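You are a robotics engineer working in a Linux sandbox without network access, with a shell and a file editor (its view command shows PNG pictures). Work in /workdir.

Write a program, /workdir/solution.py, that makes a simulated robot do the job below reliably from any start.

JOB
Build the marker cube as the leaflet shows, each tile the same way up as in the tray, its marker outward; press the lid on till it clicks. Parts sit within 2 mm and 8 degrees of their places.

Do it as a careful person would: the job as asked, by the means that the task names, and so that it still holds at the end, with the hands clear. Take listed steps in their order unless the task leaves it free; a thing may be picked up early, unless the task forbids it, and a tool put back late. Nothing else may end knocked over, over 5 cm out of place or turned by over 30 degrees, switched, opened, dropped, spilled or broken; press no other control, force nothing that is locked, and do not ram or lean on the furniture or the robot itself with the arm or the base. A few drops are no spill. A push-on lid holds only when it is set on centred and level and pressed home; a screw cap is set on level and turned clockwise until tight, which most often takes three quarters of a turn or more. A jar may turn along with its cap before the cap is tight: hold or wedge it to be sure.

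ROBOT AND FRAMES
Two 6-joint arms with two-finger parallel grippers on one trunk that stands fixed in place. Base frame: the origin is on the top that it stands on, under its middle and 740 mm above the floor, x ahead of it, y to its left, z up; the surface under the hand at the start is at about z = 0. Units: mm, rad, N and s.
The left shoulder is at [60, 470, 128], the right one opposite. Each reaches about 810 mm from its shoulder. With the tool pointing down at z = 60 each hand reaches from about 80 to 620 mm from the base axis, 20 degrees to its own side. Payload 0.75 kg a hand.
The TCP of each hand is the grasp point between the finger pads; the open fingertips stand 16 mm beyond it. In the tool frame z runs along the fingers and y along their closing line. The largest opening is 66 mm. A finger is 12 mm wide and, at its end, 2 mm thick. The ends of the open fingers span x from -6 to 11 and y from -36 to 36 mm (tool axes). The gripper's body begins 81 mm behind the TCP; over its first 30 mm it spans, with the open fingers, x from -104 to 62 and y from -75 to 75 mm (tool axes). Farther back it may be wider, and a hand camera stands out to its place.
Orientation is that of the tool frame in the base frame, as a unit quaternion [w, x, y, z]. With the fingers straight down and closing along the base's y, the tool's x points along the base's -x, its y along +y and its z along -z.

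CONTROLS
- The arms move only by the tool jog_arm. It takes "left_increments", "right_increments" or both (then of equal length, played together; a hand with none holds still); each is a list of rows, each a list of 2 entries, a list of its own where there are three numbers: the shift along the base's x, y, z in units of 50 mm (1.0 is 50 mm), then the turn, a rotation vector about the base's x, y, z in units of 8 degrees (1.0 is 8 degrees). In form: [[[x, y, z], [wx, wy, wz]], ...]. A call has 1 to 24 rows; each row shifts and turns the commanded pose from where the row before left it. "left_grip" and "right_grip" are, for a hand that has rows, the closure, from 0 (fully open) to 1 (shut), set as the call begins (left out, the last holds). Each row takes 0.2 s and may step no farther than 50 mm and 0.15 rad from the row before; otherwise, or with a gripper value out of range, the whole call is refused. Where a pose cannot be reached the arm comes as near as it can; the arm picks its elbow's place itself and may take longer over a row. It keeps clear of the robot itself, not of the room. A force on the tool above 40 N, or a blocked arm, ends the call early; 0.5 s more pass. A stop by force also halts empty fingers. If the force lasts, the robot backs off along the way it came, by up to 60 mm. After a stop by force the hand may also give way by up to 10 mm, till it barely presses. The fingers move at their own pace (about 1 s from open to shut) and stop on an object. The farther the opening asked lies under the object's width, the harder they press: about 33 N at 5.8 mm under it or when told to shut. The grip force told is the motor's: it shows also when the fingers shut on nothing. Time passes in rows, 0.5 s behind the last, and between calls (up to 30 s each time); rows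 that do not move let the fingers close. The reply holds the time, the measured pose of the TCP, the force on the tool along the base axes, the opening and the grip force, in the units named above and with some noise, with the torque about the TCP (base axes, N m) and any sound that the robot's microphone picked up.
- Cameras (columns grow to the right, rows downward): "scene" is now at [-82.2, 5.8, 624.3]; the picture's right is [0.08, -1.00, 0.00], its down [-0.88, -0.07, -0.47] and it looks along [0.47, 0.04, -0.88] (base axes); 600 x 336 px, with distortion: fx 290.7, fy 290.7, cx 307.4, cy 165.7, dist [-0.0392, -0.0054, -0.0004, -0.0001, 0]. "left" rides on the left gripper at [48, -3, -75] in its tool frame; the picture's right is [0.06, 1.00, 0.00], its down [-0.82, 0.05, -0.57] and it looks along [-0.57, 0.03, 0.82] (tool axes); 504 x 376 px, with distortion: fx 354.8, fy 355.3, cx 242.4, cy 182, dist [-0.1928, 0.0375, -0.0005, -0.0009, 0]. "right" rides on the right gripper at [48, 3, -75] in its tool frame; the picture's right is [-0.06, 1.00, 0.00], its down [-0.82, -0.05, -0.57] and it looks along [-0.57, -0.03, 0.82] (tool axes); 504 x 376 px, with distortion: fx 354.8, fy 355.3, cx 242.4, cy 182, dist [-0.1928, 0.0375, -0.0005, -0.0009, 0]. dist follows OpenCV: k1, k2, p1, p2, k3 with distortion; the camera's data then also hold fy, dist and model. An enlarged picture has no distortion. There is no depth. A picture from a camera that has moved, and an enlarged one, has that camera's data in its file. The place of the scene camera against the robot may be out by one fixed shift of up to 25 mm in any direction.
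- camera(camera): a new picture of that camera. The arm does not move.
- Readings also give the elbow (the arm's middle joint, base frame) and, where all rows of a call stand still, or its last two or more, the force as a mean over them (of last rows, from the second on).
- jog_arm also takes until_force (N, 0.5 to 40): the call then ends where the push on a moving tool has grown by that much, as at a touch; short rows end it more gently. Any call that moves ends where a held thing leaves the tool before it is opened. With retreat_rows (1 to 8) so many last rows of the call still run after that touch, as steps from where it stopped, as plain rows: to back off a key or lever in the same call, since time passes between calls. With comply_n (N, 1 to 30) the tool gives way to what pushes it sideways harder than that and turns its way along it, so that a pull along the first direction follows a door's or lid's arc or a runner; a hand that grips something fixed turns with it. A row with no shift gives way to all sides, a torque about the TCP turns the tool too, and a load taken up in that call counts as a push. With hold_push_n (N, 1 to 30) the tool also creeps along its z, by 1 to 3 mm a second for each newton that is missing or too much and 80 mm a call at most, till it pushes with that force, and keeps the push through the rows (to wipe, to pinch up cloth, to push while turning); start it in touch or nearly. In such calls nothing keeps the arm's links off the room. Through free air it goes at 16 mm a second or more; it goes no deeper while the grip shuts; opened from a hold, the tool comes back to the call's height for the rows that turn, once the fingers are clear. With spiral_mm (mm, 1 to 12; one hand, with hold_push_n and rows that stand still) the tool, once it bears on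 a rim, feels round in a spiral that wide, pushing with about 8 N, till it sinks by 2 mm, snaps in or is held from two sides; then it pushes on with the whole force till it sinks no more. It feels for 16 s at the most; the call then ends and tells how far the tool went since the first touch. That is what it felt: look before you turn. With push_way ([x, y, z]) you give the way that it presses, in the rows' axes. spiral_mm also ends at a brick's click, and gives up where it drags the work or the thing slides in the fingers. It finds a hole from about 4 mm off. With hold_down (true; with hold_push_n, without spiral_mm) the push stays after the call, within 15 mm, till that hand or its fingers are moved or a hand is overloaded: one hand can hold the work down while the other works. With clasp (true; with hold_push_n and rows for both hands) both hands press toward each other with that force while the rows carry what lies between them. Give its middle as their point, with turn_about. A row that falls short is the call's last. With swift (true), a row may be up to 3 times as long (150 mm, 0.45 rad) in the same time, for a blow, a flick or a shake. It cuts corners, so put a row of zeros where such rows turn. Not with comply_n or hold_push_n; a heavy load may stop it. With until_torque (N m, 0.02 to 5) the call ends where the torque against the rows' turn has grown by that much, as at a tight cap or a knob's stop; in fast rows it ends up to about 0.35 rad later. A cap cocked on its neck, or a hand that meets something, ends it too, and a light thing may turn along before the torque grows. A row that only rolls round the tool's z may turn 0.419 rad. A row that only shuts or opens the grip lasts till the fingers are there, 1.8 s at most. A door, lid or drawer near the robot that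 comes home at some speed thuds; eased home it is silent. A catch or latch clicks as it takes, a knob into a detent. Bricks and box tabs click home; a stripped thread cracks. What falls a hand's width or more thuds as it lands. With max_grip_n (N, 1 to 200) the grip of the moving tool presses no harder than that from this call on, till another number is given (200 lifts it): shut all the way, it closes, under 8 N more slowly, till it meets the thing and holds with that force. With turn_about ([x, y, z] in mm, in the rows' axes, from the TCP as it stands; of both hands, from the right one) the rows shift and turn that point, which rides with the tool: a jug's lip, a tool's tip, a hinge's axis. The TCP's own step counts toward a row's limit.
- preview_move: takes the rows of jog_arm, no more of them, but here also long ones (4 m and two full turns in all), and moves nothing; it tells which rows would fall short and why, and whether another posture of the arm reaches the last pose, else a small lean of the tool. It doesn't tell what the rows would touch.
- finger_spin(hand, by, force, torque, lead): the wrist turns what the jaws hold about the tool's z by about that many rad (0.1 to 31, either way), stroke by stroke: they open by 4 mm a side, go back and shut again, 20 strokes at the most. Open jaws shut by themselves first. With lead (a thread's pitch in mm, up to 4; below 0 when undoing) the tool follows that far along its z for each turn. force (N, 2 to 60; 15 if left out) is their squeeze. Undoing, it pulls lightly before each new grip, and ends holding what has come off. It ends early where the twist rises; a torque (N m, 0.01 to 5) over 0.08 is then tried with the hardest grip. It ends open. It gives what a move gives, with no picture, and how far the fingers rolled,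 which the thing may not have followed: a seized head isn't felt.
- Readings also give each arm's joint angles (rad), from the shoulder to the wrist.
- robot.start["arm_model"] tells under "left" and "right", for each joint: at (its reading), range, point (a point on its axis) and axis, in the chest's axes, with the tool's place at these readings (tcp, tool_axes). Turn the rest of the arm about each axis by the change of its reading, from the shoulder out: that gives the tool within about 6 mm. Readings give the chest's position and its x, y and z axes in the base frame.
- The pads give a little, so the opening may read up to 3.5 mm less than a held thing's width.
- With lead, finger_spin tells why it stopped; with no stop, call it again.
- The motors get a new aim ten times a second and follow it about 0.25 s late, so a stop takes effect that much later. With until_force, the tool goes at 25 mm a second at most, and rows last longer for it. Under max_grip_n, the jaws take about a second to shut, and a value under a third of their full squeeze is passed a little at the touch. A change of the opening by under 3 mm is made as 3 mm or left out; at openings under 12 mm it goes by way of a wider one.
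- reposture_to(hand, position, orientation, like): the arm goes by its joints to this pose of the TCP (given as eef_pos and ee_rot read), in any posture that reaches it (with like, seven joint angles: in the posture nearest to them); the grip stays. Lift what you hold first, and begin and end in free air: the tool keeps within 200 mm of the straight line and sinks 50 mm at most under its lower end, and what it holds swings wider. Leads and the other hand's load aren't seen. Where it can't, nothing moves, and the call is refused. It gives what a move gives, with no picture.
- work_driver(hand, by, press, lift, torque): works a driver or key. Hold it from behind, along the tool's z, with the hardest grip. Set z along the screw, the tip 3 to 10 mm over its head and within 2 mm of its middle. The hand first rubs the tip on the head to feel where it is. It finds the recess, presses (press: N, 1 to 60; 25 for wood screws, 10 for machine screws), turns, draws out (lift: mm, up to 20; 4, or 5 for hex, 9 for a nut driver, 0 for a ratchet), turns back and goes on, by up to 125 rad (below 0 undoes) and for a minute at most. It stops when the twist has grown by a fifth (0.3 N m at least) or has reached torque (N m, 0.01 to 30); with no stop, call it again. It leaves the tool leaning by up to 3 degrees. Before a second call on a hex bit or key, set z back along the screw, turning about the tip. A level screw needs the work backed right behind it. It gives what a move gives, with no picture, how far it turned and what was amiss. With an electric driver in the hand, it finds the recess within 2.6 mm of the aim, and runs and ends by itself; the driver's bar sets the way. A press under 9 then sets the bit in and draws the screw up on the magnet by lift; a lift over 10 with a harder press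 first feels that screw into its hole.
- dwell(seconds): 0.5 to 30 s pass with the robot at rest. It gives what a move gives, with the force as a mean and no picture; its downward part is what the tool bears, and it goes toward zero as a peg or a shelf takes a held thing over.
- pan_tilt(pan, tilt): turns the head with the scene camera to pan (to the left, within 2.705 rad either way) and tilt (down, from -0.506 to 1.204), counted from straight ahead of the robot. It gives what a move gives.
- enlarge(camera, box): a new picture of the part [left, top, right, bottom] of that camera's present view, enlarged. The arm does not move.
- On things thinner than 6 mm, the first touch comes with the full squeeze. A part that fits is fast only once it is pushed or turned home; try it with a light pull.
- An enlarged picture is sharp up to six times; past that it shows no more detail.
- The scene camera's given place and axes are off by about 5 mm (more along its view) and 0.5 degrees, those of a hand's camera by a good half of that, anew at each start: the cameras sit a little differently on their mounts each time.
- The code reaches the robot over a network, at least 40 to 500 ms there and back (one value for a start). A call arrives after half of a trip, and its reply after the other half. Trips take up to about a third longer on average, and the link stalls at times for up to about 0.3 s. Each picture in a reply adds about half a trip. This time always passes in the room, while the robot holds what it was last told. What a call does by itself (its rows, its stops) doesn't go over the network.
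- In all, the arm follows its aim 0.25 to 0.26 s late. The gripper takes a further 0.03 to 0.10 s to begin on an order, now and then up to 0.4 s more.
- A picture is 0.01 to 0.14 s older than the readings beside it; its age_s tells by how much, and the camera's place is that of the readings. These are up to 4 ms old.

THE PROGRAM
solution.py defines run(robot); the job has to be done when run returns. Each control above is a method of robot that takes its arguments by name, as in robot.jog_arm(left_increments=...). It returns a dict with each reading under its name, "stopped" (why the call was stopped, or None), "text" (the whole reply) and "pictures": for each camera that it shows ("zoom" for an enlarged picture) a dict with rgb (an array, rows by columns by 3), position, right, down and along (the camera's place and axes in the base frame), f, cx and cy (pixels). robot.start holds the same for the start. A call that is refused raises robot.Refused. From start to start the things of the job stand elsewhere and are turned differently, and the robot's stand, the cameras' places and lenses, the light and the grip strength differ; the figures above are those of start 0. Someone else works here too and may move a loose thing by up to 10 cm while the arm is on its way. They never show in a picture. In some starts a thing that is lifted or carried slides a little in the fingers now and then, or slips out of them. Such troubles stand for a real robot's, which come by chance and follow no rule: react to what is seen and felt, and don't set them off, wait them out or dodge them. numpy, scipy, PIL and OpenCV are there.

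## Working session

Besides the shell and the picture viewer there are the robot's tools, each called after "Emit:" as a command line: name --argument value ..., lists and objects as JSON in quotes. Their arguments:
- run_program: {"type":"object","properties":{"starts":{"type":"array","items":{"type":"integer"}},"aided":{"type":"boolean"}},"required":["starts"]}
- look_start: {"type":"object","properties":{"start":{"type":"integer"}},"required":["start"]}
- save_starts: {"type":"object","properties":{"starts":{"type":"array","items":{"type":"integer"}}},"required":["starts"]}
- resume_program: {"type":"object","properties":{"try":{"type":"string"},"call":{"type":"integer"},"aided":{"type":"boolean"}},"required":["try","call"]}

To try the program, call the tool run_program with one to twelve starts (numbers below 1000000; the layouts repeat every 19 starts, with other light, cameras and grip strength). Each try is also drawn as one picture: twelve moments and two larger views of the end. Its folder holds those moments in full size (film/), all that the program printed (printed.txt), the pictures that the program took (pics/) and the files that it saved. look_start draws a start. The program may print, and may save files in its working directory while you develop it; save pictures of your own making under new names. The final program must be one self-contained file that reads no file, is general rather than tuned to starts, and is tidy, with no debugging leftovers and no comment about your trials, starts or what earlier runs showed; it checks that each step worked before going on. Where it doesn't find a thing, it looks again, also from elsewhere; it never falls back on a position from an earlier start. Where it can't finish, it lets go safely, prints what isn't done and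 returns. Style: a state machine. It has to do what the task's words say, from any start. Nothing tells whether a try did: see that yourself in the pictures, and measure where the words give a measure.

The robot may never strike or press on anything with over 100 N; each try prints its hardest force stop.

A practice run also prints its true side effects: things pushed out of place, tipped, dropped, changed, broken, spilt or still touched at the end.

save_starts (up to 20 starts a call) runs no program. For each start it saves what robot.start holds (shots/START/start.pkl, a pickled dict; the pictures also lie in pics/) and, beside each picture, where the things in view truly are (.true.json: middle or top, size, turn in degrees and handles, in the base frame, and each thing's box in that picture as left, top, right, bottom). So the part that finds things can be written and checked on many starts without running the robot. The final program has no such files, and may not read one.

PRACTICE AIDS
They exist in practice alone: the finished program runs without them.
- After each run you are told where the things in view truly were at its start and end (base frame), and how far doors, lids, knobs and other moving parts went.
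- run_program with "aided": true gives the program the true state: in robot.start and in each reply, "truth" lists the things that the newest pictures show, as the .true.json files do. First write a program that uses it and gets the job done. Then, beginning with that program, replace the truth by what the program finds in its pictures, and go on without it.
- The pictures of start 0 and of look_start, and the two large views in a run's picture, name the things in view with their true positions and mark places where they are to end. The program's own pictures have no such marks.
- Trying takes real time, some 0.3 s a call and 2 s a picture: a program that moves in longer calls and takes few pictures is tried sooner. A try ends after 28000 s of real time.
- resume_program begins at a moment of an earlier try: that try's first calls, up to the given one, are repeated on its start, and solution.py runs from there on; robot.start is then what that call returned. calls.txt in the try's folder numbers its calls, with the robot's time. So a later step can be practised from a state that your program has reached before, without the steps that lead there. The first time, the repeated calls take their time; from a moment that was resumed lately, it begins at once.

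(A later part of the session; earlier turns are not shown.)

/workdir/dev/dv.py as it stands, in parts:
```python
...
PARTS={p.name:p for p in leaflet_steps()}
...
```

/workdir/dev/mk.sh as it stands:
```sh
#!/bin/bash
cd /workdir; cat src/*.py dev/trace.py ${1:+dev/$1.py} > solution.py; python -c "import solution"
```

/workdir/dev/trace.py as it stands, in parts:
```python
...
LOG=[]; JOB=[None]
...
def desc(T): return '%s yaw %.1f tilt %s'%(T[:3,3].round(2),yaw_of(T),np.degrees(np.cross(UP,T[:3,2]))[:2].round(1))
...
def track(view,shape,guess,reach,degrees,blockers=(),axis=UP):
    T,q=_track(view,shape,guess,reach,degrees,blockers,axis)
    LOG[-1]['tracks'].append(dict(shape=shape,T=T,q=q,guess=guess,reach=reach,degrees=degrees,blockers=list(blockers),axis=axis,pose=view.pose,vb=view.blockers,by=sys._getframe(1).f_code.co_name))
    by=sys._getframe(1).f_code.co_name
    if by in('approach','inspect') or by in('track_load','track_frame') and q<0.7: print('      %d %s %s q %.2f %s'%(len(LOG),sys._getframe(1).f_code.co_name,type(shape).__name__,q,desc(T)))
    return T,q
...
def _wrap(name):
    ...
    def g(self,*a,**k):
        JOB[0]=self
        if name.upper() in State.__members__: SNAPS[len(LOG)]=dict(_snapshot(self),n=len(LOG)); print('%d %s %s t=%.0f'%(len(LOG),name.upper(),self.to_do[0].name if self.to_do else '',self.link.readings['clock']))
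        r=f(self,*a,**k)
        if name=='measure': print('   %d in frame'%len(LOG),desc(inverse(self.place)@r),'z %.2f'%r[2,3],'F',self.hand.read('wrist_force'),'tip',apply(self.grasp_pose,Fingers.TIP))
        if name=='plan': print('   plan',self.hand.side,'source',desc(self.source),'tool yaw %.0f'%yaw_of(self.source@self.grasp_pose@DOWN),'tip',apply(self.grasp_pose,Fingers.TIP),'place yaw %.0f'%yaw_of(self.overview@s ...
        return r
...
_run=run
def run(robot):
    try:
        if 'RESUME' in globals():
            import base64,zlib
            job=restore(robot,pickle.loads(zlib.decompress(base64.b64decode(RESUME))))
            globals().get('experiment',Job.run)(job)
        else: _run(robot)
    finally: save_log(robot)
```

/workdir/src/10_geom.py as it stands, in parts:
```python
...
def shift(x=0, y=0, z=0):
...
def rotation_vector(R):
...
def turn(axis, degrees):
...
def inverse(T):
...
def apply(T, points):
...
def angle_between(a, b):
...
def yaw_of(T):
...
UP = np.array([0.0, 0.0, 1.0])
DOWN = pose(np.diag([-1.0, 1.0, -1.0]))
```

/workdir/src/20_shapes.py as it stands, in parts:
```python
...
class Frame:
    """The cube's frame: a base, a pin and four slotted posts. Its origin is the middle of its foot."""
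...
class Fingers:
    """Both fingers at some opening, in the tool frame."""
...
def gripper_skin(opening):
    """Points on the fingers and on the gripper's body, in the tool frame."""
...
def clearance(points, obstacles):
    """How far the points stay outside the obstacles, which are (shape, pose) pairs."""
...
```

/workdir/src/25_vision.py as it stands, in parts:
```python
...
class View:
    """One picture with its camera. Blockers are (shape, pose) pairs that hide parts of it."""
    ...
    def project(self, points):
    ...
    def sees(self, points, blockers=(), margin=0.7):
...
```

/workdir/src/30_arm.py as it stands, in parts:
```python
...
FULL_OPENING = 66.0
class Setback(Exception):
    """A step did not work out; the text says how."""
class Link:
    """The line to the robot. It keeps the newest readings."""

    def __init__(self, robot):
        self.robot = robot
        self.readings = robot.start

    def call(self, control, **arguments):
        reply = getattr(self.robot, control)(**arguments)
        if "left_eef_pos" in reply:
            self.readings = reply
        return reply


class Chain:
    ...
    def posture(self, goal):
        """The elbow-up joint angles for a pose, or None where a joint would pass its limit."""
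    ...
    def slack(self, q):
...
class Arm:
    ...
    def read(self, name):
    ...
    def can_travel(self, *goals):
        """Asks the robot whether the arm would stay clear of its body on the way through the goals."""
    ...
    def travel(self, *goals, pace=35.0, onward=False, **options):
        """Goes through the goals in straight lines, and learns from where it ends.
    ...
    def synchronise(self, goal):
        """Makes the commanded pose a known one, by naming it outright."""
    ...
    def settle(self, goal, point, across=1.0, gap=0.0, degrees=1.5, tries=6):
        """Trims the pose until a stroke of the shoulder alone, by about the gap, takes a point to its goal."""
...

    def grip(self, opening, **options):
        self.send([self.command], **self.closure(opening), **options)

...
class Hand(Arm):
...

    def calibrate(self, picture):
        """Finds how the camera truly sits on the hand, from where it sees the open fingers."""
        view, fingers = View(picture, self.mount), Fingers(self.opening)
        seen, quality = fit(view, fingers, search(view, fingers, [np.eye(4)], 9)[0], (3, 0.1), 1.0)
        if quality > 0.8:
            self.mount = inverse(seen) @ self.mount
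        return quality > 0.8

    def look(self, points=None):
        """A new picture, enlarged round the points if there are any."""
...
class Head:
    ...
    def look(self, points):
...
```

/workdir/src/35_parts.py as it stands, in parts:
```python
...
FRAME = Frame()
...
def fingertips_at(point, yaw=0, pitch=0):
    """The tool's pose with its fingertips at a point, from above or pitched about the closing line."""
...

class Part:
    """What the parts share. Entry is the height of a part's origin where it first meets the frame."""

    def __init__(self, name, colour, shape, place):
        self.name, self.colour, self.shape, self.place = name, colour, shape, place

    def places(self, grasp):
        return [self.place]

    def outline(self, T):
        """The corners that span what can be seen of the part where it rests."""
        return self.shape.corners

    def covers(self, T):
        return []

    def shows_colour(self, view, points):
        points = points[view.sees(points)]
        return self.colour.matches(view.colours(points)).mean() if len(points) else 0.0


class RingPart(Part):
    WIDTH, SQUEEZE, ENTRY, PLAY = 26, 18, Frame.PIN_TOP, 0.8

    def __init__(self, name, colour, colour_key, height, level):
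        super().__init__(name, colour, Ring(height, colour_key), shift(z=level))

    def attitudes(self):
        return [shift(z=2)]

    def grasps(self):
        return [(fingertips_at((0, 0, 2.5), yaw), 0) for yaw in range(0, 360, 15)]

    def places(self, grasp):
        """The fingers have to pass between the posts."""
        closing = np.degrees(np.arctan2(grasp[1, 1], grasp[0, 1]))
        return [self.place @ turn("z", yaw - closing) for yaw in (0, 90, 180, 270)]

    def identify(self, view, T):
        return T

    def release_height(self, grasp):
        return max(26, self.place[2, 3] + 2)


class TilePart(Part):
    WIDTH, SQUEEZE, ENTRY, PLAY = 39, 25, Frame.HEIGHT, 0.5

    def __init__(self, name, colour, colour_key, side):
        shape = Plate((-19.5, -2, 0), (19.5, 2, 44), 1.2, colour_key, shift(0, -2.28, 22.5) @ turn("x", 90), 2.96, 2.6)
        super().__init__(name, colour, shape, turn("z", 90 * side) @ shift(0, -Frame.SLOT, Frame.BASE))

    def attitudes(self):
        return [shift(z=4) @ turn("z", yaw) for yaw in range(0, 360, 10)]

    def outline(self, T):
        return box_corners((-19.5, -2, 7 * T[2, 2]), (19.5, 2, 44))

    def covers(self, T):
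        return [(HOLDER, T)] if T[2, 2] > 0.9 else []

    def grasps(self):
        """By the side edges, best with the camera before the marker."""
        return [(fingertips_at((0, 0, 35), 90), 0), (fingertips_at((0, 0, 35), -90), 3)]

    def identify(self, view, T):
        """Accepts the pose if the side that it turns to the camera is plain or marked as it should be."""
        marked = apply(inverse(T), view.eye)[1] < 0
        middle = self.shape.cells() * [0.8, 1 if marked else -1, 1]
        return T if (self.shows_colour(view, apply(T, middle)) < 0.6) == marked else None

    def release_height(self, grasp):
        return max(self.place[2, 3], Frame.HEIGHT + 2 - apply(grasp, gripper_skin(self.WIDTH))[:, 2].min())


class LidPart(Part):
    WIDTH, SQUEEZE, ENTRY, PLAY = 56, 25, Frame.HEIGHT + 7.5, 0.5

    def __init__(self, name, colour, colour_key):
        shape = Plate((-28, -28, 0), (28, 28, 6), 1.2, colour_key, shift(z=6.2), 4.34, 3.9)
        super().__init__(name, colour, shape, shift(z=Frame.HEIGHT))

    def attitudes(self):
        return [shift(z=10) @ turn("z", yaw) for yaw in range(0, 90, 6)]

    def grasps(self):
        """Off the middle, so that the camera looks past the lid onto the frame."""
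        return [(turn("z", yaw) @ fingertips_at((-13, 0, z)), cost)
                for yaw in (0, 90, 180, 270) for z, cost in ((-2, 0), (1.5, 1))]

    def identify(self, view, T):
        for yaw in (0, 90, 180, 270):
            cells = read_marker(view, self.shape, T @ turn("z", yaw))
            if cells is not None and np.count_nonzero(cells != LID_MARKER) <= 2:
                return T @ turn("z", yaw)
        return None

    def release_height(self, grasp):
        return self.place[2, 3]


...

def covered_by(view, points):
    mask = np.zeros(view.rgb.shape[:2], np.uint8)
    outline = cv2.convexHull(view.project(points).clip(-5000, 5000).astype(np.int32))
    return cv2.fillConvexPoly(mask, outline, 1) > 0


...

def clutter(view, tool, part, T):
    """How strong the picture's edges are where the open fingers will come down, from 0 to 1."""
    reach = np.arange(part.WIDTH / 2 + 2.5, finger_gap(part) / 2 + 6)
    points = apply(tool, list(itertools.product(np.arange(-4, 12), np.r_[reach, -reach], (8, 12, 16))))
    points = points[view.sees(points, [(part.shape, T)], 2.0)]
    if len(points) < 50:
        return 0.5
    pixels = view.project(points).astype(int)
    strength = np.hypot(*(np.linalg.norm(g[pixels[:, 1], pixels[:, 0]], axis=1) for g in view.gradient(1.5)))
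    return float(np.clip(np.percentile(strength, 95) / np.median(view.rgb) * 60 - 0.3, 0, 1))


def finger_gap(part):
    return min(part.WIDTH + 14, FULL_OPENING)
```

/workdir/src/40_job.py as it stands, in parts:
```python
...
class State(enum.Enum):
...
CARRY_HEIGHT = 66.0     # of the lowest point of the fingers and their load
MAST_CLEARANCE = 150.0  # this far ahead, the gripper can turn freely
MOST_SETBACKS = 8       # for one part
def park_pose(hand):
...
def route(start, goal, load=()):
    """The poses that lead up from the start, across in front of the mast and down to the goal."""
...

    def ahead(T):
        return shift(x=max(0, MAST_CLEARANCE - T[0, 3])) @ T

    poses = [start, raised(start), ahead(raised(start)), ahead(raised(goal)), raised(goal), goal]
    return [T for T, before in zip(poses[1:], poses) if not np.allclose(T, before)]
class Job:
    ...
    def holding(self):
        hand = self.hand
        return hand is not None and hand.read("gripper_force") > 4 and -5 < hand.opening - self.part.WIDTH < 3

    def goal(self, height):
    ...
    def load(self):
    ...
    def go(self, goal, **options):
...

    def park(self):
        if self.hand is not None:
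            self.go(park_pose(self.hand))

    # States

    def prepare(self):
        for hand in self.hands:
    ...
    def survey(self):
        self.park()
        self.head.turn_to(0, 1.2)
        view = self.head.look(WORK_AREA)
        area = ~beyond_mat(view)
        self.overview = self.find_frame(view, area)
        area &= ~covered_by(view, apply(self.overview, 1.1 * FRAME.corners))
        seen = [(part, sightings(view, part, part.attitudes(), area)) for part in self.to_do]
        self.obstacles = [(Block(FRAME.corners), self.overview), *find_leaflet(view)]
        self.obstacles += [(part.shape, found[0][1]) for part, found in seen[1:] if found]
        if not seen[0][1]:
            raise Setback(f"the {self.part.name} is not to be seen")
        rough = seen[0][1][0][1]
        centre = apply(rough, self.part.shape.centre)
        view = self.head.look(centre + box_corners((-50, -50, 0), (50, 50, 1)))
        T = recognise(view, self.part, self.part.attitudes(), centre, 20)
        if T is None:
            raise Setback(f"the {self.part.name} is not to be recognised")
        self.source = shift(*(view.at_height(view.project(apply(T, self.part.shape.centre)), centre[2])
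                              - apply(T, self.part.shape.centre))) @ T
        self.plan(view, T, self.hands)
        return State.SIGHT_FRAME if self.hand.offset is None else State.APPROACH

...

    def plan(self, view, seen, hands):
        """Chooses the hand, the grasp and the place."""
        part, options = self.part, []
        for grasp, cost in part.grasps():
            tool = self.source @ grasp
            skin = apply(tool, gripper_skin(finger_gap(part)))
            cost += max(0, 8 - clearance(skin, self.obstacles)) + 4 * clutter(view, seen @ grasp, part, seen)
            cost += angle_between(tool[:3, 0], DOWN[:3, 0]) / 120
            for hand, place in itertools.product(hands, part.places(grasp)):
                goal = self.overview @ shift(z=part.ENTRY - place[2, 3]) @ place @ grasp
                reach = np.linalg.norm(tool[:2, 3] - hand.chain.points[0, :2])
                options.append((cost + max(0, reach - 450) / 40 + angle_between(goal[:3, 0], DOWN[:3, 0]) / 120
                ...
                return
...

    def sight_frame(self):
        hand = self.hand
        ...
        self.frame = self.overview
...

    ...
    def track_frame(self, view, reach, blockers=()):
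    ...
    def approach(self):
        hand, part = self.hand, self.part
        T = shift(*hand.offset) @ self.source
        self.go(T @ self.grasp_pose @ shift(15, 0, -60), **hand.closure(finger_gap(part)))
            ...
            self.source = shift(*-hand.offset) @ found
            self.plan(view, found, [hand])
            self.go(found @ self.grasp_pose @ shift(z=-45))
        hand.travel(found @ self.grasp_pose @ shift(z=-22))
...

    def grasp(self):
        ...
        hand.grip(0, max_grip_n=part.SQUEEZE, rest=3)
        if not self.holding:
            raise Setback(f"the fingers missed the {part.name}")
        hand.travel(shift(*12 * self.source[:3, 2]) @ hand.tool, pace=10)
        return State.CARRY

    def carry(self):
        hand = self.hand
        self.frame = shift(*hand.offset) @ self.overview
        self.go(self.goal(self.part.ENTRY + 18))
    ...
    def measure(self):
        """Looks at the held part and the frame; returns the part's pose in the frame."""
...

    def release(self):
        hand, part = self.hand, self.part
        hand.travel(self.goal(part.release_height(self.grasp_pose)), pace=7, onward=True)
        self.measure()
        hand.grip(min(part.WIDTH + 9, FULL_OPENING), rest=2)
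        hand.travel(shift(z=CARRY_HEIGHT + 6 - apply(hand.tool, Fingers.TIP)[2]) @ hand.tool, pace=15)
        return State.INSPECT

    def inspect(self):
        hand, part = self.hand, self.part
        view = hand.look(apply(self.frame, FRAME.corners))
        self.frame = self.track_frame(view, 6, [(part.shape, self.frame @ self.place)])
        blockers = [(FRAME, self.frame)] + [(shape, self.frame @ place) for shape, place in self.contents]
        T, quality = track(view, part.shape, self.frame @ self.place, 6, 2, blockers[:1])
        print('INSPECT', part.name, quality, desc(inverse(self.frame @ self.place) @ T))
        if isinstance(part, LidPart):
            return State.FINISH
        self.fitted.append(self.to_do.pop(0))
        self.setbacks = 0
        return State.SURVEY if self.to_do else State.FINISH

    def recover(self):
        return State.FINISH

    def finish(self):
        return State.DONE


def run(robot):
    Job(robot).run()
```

View /workdir/dev/a.png

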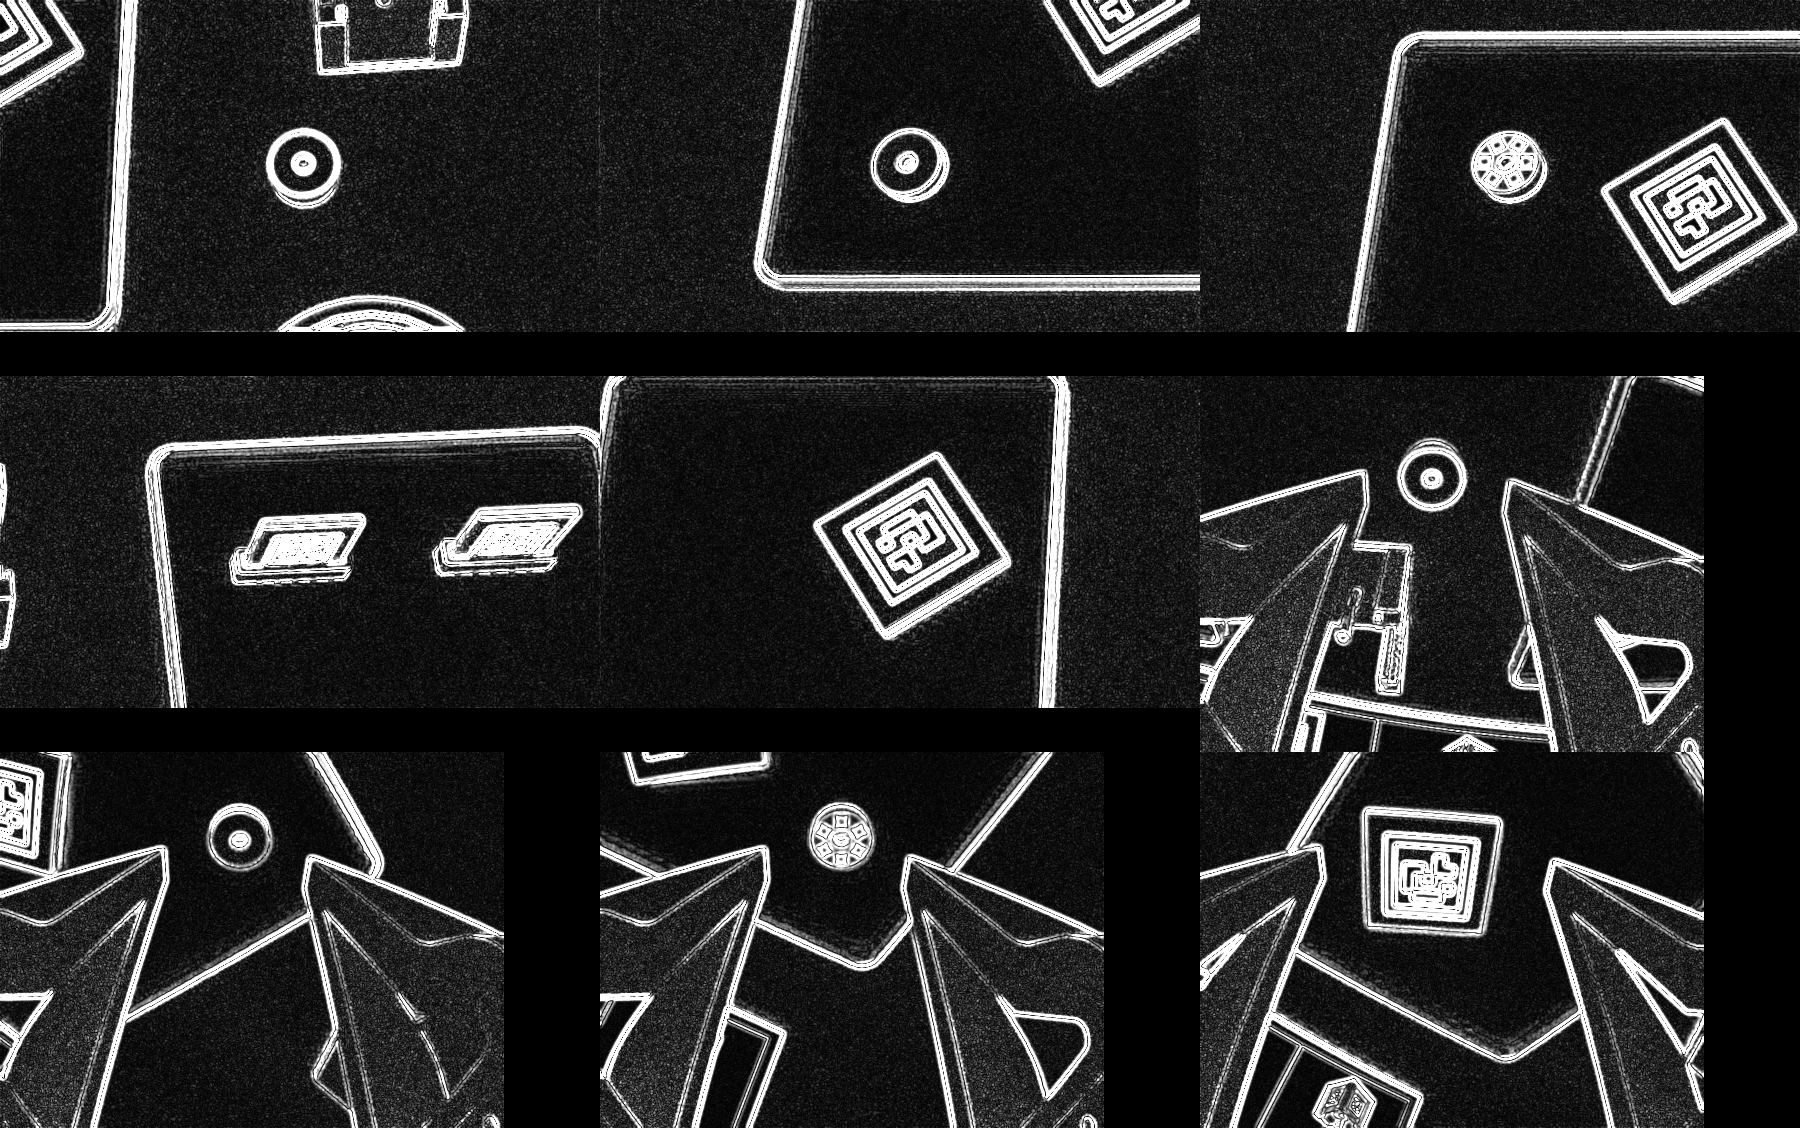

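```bash
cd /workdir; python - <<'E'
s=open('src/35_parts.py').read()
a=s.index('def clutter('); b=s.index('def finger_gap')
s=s[:a]+'''def sharp_edges(view, part, T):
    """Where the picture has sharp edges (0 to 1), but for those of a part at T."""
    scale = view.scale(T[:3, 3])
    shade = np.log(view.rgb.astype(np.float32) + 20)
    fine, coarse = (cv2.GaussianBlur(shade, (0, 0), k * max(0.7, 0.35 * scale)) for k in (1, 2))
    own = covered_by(view, apply(T, part.shape.corners), 2.5 * scale)
    return np.clip(abs(fine - coarse).max(axis=2) / 0.04 - 0.5, 0, 1) * ~own


def clutter(view, edges, tool, part):
    """How much lies where the open fingers will come down, from 0 to 1."""
    reach = np.arange(part.WIDTH / 2 + 1, finger_gap(part) / 2 + 6)
    points = apply(tool, list(itertools.product(np.arange(-4, 12), np.r_[reach, -reach], (8, 12, 16))))
    pixels = view.project(points[view.sees(points)]).astype(int)
    return np.percentile(edges[pixels[:, 1], pixels[:, 0]], 96) if len(pixels) > 50 else 0.5


'''+s[b:]
s=s.replace('''def covered_by(view, points):
    mask = np.zeros(view.rgb.shape[:2], np.uint8)
    outline = cv2.convexHull(view.project(points).clip(-5000, 5000).astype(np.int32))
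    return cv2.fillConvexPoly(mask, outline, 1) > 0
''','''def covered_by(view, points, margin=0):
    """The pixels within the points' outline, grown by a margin of pixels."""
    outline = cv2.convexHull(view.project(points).clip(-5000, 5000).astype(np.int32))
    mask = cv2.fillConvexPoly(np.zeros(view.rgb.shape[:2], np.uint8), outline, 1)
    return cv2.polylines(mask, [outline], True, 1, 2 * int(margin) + 1) > 0
''')
s=s.replace('''    WIDTH, SQUEEZE, ENTRY, PLAY = 26, 18, Frame.PIN_TOP, 0.8
''','''    WIDTH, SQUEEZE, ENTRY, PLAY = 26, 18, Frame.PIN_TOP, 0.8
    PRESS_OPENING, PUSHES = 14, (6,)
''')
s=s.replace('''    WIDTH, SQUEEZE, ENTRY, PLAY = 39, 25, Frame.HEIGHT, 0.5
''','''    WIDTH, SQUEEZE, ENTRY, PLAY = 39, 25, Frame.HEIGHT, 0.5
    PRESS_OPENING, PUSHES = 14, (6,)
''')
s=s.replace('''    WIDTH, SQUEEZE, ENTRY, PLAY = 56, 25, Frame.HEIGHT + 7.5, 0.5
''','''    WIDTH, SQUEEZE, ENTRY, PLAY = 56, 25, Frame.HEIGHT + 7.5, 0.5
    PRESS_OPENING, PUSHES, CLICKS = 14, (13, 17, 22, 29), True
''')
s=s.replace('''    """What the parts share. Entry is the height of a part's origin where it first meets the frame."""
''','''    """What the parts share. Entry is the height of a part's origin where it first meets the frame."""
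    CLICKS = False
''')
s=s.replace('''    def shows_colour(self, view, points):
        points = points[view.sees(points)]
''','''    def top(self):
        """Points on the part's top that have its colour."""
        return self.shape.corners[self.shape.corners[:, 2] > 0] * [0.86, 0.86, 1]

    def shows_colour(self, view, points, blockers=()):
        points = points[view.sees(points, blockers)]
''')
s=s.replace('''        return [(fingertips_at((0, 0, 35), 90), 0), (fingertips_at((0, 0, 35), -90), 3)]
''','''        return [(fingertips_at((0, 0, 32), 90), 0), (fingertips_at((0, 0, 32), -90), 3)]

    def top(self):
        return np.linspace((-14, 0, 44), (14, 0, 44), 9)
''')
open('src/35_parts.py','w').write(s)

s=open('src/30_arm.py').read()
s=s.replace('''    """The line to the robot. It keeps the newest readings."""
''','''    """The line to the robot. It keeps the newest readings and notes a click."""
''')
s=s.replace('''        self.readings = robot.start

''','''        self.readings = robot.start
        self.clicked = False

''')
s=s.replace('''            self.readings = reply
        return reply
''','''            self.readings = reply
        self.clicked |= any(sound in str(reply.get("heard")) for sound in ("snap", "click"))
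        return reply
''')
s=s.replace('''    def grip(self, opening, **options):
''','''    def push(self, forces):
        """Presses along the fingers with one force after the other, till there is a click; then backs off."""
        above = shift(z=20) @ self.read_pose
        for force in forces:
            rows = {f"{self.side}_increments": [[[0, 0, 0], [0, 0, 0]]] * 8}
            if self.link.call("jog_arm", **rows, hold_push_n=force)["stopped"] or self.link.clicked:
                break
        self.link.call("jog_arm", **{f"{self.side}_increments": [[[0, 0, 0.3], [0, 0, 0]]] * 3})
        self.synchronise(above)

    def grip(self, opening, **options):
''')
open('src/30_arm.py','w').write(s)

s=open('src/40_job.py').read()
s=s.replace('''    def ahead(T):
        return shift(x=max(0, MAST_CLEARANCE - T[0, 3])) @ T
''','''    def ahead(T):
        return T if short else shift(x=max(0, MAST_CLEARANCE - T[0, 3])) @ T

    short = np.linalg.norm((goal - start)[:2, 3]) < 50 and np.linalg.norm(rotation_vector(goal @ inverse(start))) < 0.35''')
s=s.replace('''        hand = self.hand
        return hand is not None and hand.read("gripper_force") > 4 and -5 < hand.opening - self.part.WIDTH < 3
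''','''        hand = self.hand
        return hand is not None and hand.read("gripper_force") > 4 and hand.opening > 2
''')
s=s.replace('''        if not self.holding:
            raise Setback(f"the fingers missed the {part.name}")
''','''        if not self.holding or not -5 < hand.opening - part.WIDTH < 3:
            self.let_go()
            raise Setback(f"the fingers missed the {part.name}")
''')
s=s.replace('''    def park(self):
        if self.hand is not None:
            self.go(park_pose(self.hand))
''','''    def park(self):
        if self.hand is not None:
            self.go(park_pose(self.hand))

    def let_go(self):
        self.hand.grip(min(max(self.hand.opening + 11, 20), FULL_OPENING), rest=2)
''')
s=s.replace('''        if not seen[0][1]:
            raise Setback(f"the {self.part.name} is not to be seen")
''','''        if self.holding:
            self.plan([(0, self.hand, self.grasp_pose, self.hand.tool)])
            return State.CARRY
        if not seen[0][1]:
            raise Setback(f"the {self.part.name} is not to be seen")
''')
s=s.replace('''        self.plan(view, T, self.hands)
''','''        self.plan(self.grasps(view, T, self.hands))
''')
s=s.replace('''            self.plan(view, found, [hand])
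''','''            self.plan(self.grasps(view, found, [hand]))
''')
a=s.index('    def plan('); b=s.index('    def sight_frame')
s=s[:a]+'''    def grasps(self, view, seen, hands):
        """The ways to take the part that is seen in a picture, as (cost, hand, grasp, tool pose)."""
        part, edges = self.part, sharp_edges(view, self.part, seen)
        for grasp, cost in part.grasps():
            tool = self.source @ grasp
            skin = apply(tool, gripper_skin(finger_gap(part)))
            cost += max(0, 8 - clearance(skin, self.obstacles)) + 4 * clutter(view, edges, seen @ grasp, part)
            cost += angle_between(tool[:3, 0], DOWN[:3, 0]) / 120
            for hand in hands:
                stretch = max(0, np.linalg.norm(tool[:2, 3] - hand.chain.points[0, :2]) - 450)
                yield cost + stretch / 40 + (hand.offset is None) / 4, hand, grasp, hand.own(tool)

    def plan(self, grasps):
        """Chooses the hand, the grasp and the place."""
        part, options = self.part, []
        for cost, hand, grasp, tool in grasps:
            for place in part.places(grasp):
                goal = hand.own(self.overview @ shift(z=part.ENTRY - place[2, 3]) @ place @ grasp)
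                options.append((cost + angle_between(goal[:3, 0], DOWN[:3, 0]) / 120, hand, grasp, place, tool, goal))
        for _, hand, grasp, place, tool, goal in sorted(options, key=lambda option: option[0]):
            postures = [hand.chain.posture(T) for T in (tool, goal)]
            if all(q is not None and hand.chain.slack(q) > 0.12 for q in postures) \\
                    and hand.can_travel(*route(hand.tool, tool), *route(tool, goal)):
                self.hand, self.grasp_pose, self.place = hand, grasp, place
                return
        raise Setback(f"no hand can bring the {part.name} to its place")

'''+s[b:]
s=s.replace("T = shift(*hand.offset) @ self.source","T = hand.own(self.source)")
s=s.replace("self.frame = shift(*hand.offset) @ self.overview","self.frame = hand.own(self.overview)")
a=s.index('    def release('); b=s.index('def run(robot)')
s=s[:a]+'''    def release(self):
        self.hand.travel(self.goal(self.part.release_height(self.grasp_pose)), pace=7, onward=True)
        self.measure()
        self.let_go()
        return State.INSPECT

    def inspect(self):
        hand, part = self.hand, self.part
        self.go(self.frame @ shift(z=CARRY_HEIGHT + 6) @ self.over_place(), pace=15)
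        view = hand.look(apply(self.frame, FRAME.corners))
        self.frame = self.track_frame(view, 10, [(part.shape, self.frame @ self.place)])
        seat, posts = self.frame @ self.place, [(FRAME, self.frame)]
        for height in np.arange(0, part.ENTRY - self.place[2, 3], 8):
            T, quality = track(view, part.shape, shift(z=height) @ seat, 5, 2, posts)
            if quality > 0.7 and part.shows_colour(view, apply(T, part.top())) > 0.5:
                break
        else:
            raise Setback(f"the {part.name} is not in the frame")
        error = inverse(seat) @ T
        if np.linalg.norm(error[:2, 3]) > 2.5 or angle_between(error[:3, 2], UP) > 8:
            raise Setback(f"the {part.name} sits askew")
        if not self.link.clicked if part.CLICKS else error[2, 3] > 2.2:
            self.source = T
            return State.PRESS
        self.fitted.append(self.to_do.pop(0))
        self.setbacks, self.link.clicked = 0, False
        return State.SURVEY if self.to_do else State.FINISH

    def over_place(self):
        """The tool's pose in the frame, upright with the fingertips on the floor under the grasp."""
        tool = self.place @ self.grasp_pose
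        return fingertips_at((*apply(tool, Fingers.TIP)[:2], 0), yaw_of(tool @ turn("z", 90)) + 90)

    def press(self):
        hand, part = self.hand, self.part
        top = apply(self.source, part.top().mean(axis=0))
        goal = fingertips_at(top, yaw_of(self.frame @ self.over_place() @ DOWN))
        hand.grip(part.PRESS_OPENING, rest=3)
        hand.travel(shift(z=4) @ goal, pace=10)
        hand.settle(goal, Fingers.TIP, 1.5, gap=4, degrees=3)
        hand.push(part.PUSHES)
        hand.grip(finger_gap(part), rest=3)
        self.setbacks += 1
        return State.INSPECT if self.setbacks < MOST_SETBACKS or self.link.clicked else State.FINISH

    def recover(self):
        if self.hand is not None:
            self.hand.travel(shift(z=10) @ self.hand.tool, pace=10)
            if not self.holding:
                self.let_go()
        return State.SURVEY

    def finish(self):
        try:
            if self.holding:
                self.go(shift(z=2) @ self.source @ self.grasp_pose)
                self.let_go()
            self.park()
        except (Setback, self.link.robot.Refused) as setback:
            print(f"finish: {setback}")
        print("not fitted: " + ", ".join(part.name for part in self.to_do) if self.to_do else "the cube is built")
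        return State.DONE


'''+s[b:]
open('src/40_job.py','w').write(s)

s=open('src/30_arm.py').read()
s=s.replace('''    def calibrate(self, picture):''','''    def own(self, T):
        """Where this hand finds a thing that the head sees at T."""
        return T if self.offset is None else shift(*self.offset) @ T

    def calibrate(self, picture):''')
open('src/30_arm.py','w').write(s)
t=open('dev/trace.py').read()
t=t.replace("if name=='plan': print(","if name=='plan' and self.source is not None: print(")
t=t.replace("if by in('approach','inspect') or","if by=='inspect': print('      %d INSPECTED q %.2f colour %.2f %s'%(len(LOG),q,JOB[0].part.shows_colour(view,apply(T,JOB[0].part.top())),desc(inverse(JOB[0].frame@JOB[0].place)@T)))\n    if by in('approach',) or")
open('dev/trace.py','w').write(t)
E
cd dev; python - <<'E'
from dv import *
for y in (0,30,-100,170):
    t=fingertips_at((0,0,0),y,20); print(y,yaw_of(t @ turn("z", 90)) + 90, yaw_of(fingertips_at((0,0,0),y)@DOWN))
D=load('016'); L=D['log']
for n,name in((34,'brass ballast'),(58,'rubber damper'),(82,'motion sensor'),(110,'red tile'),(135,'green tile'),(170,'yellow tile'),(194,'orange tile'),(219,'lid')):
    e=L[n-1]; t=e['tracks'][-1]; T=t['T']; v=View(list(e['reply']['pictures'].values())[0],t['pose'],t['vb']); part=PARTS[name]
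    print(name,part.shows_colour(v,apply(T,part.top())),v.sees(apply(T,part.top())).sum(),len(part.top()))
E
python ov.py 016 34 58 82 110 135 170 194 219
```

```text
0 180.0 0.0
30 210.0 29.999999999999996
-100 80.0 -100.0
170 -10.0 170.0
brass ballast 1.0 24 24
rubber damper 1.0 24 24
motion sensor 1.0 24 24
red tile 1.0 9 9
green tile 1.0 9 9
yellow tile 1.0 9 9
orange tile 1.0 9 9
lid 1.0 4 4
```

View /workdir/dev/a.png

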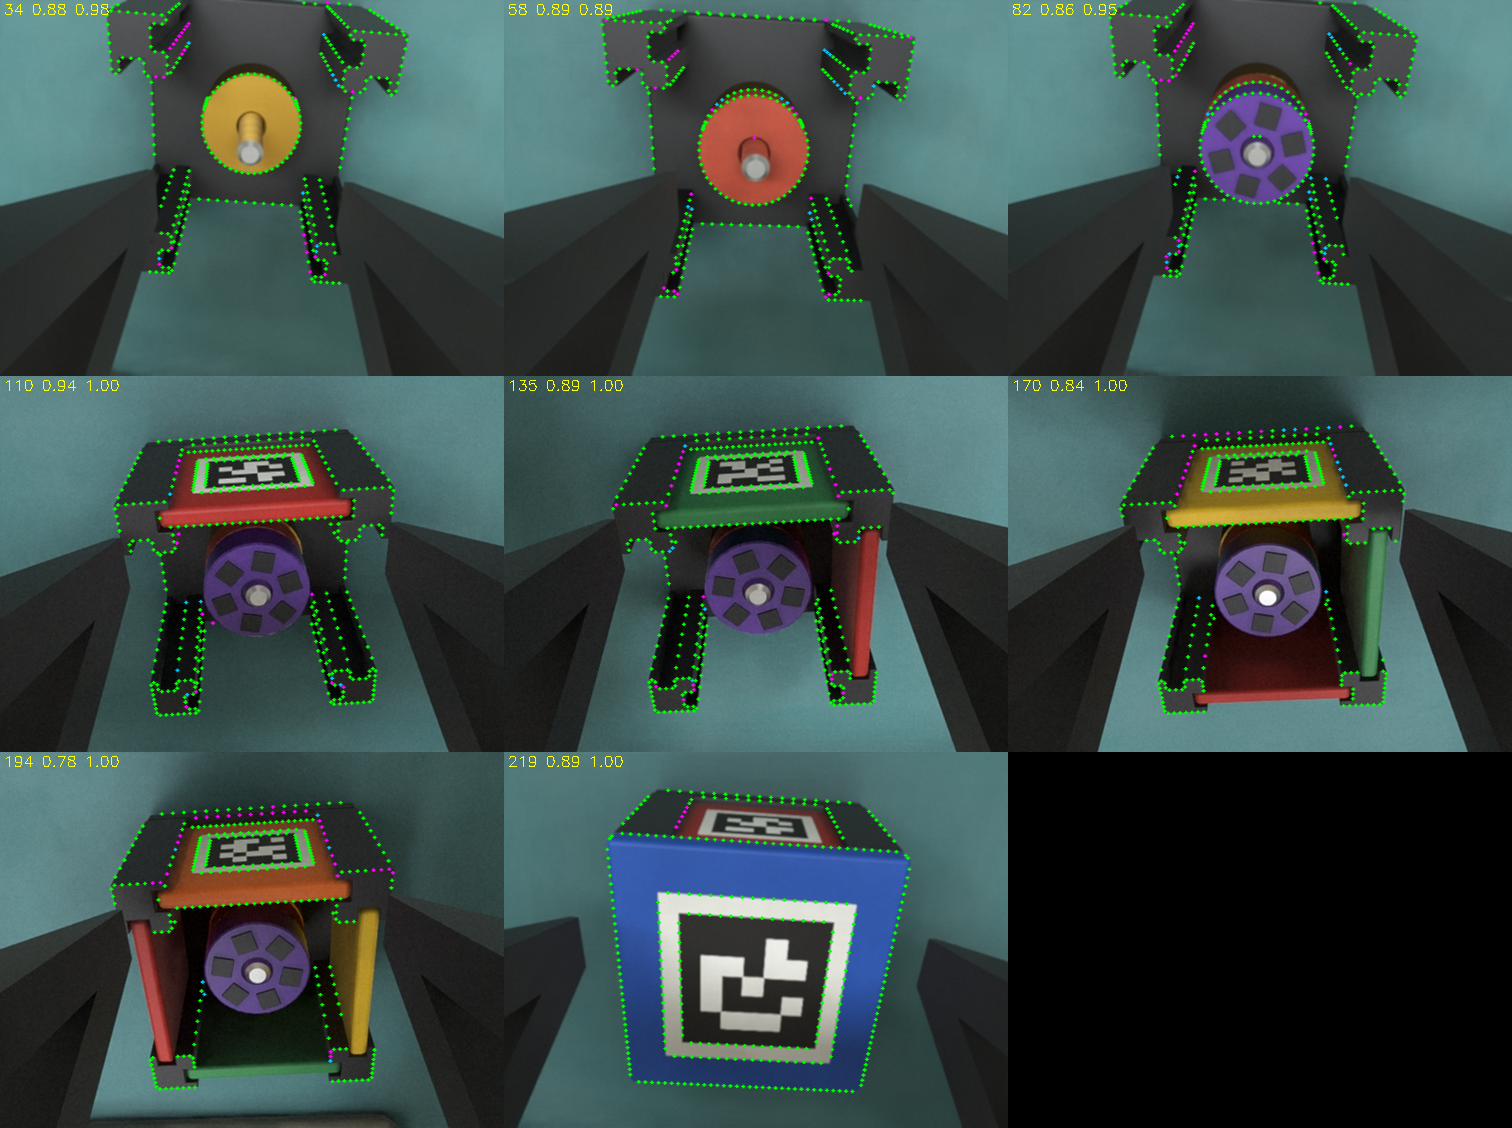

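```bash
cd /workdir; python - <<'E'
s=open('src/40_job.py').read()
s=s.replace('''        return fingertips_at((*apply(tool, Fingers.TIP)[:2], 0), yaw_of(tool @ turn("z", 90)) + 90)
''','''        return fingertips_at((*apply(tool, Fingers.TIP)[:2], 0), tool_yaw(tool))
''')
s=s.replace("yaw_of(self.frame @ self.over_place() @ DOWN)","tool_yaw(self.frame @ self.over_place())")
open('src/40_job.py','w').write(s)
s=open('src/35_parts.py').read()
s=s.replace('''class Part:
''','''def tool_yaw(tool):
    """The yaw of a tool, told from its closing line, whatever its pitch."""
    return yaw_of(tool @ turn("z", 90)) - 90


class Part:
''')
s=s.replace('''        closing = np.degrees(np.arctan2(grasp[1, 1], grasp[0, 1]))
        return [self.place @ turn("z", yaw - closing) for yaw in (0, 90, 180, 270)]''','''        return [self.place @ turn("z", yaw - tool_yaw(grasp)) for yaw in (0, 90, 180, 270)]''')
s=s.replace("PRESS_OPENING, PUSHES, CLICKS = 14,","PRESS_OPENING, PUSHES, CLICKS = 0,")
open('src/35_parts.py','w').write(s)
E
dev/mk.sh
```

```text
(no output)
```

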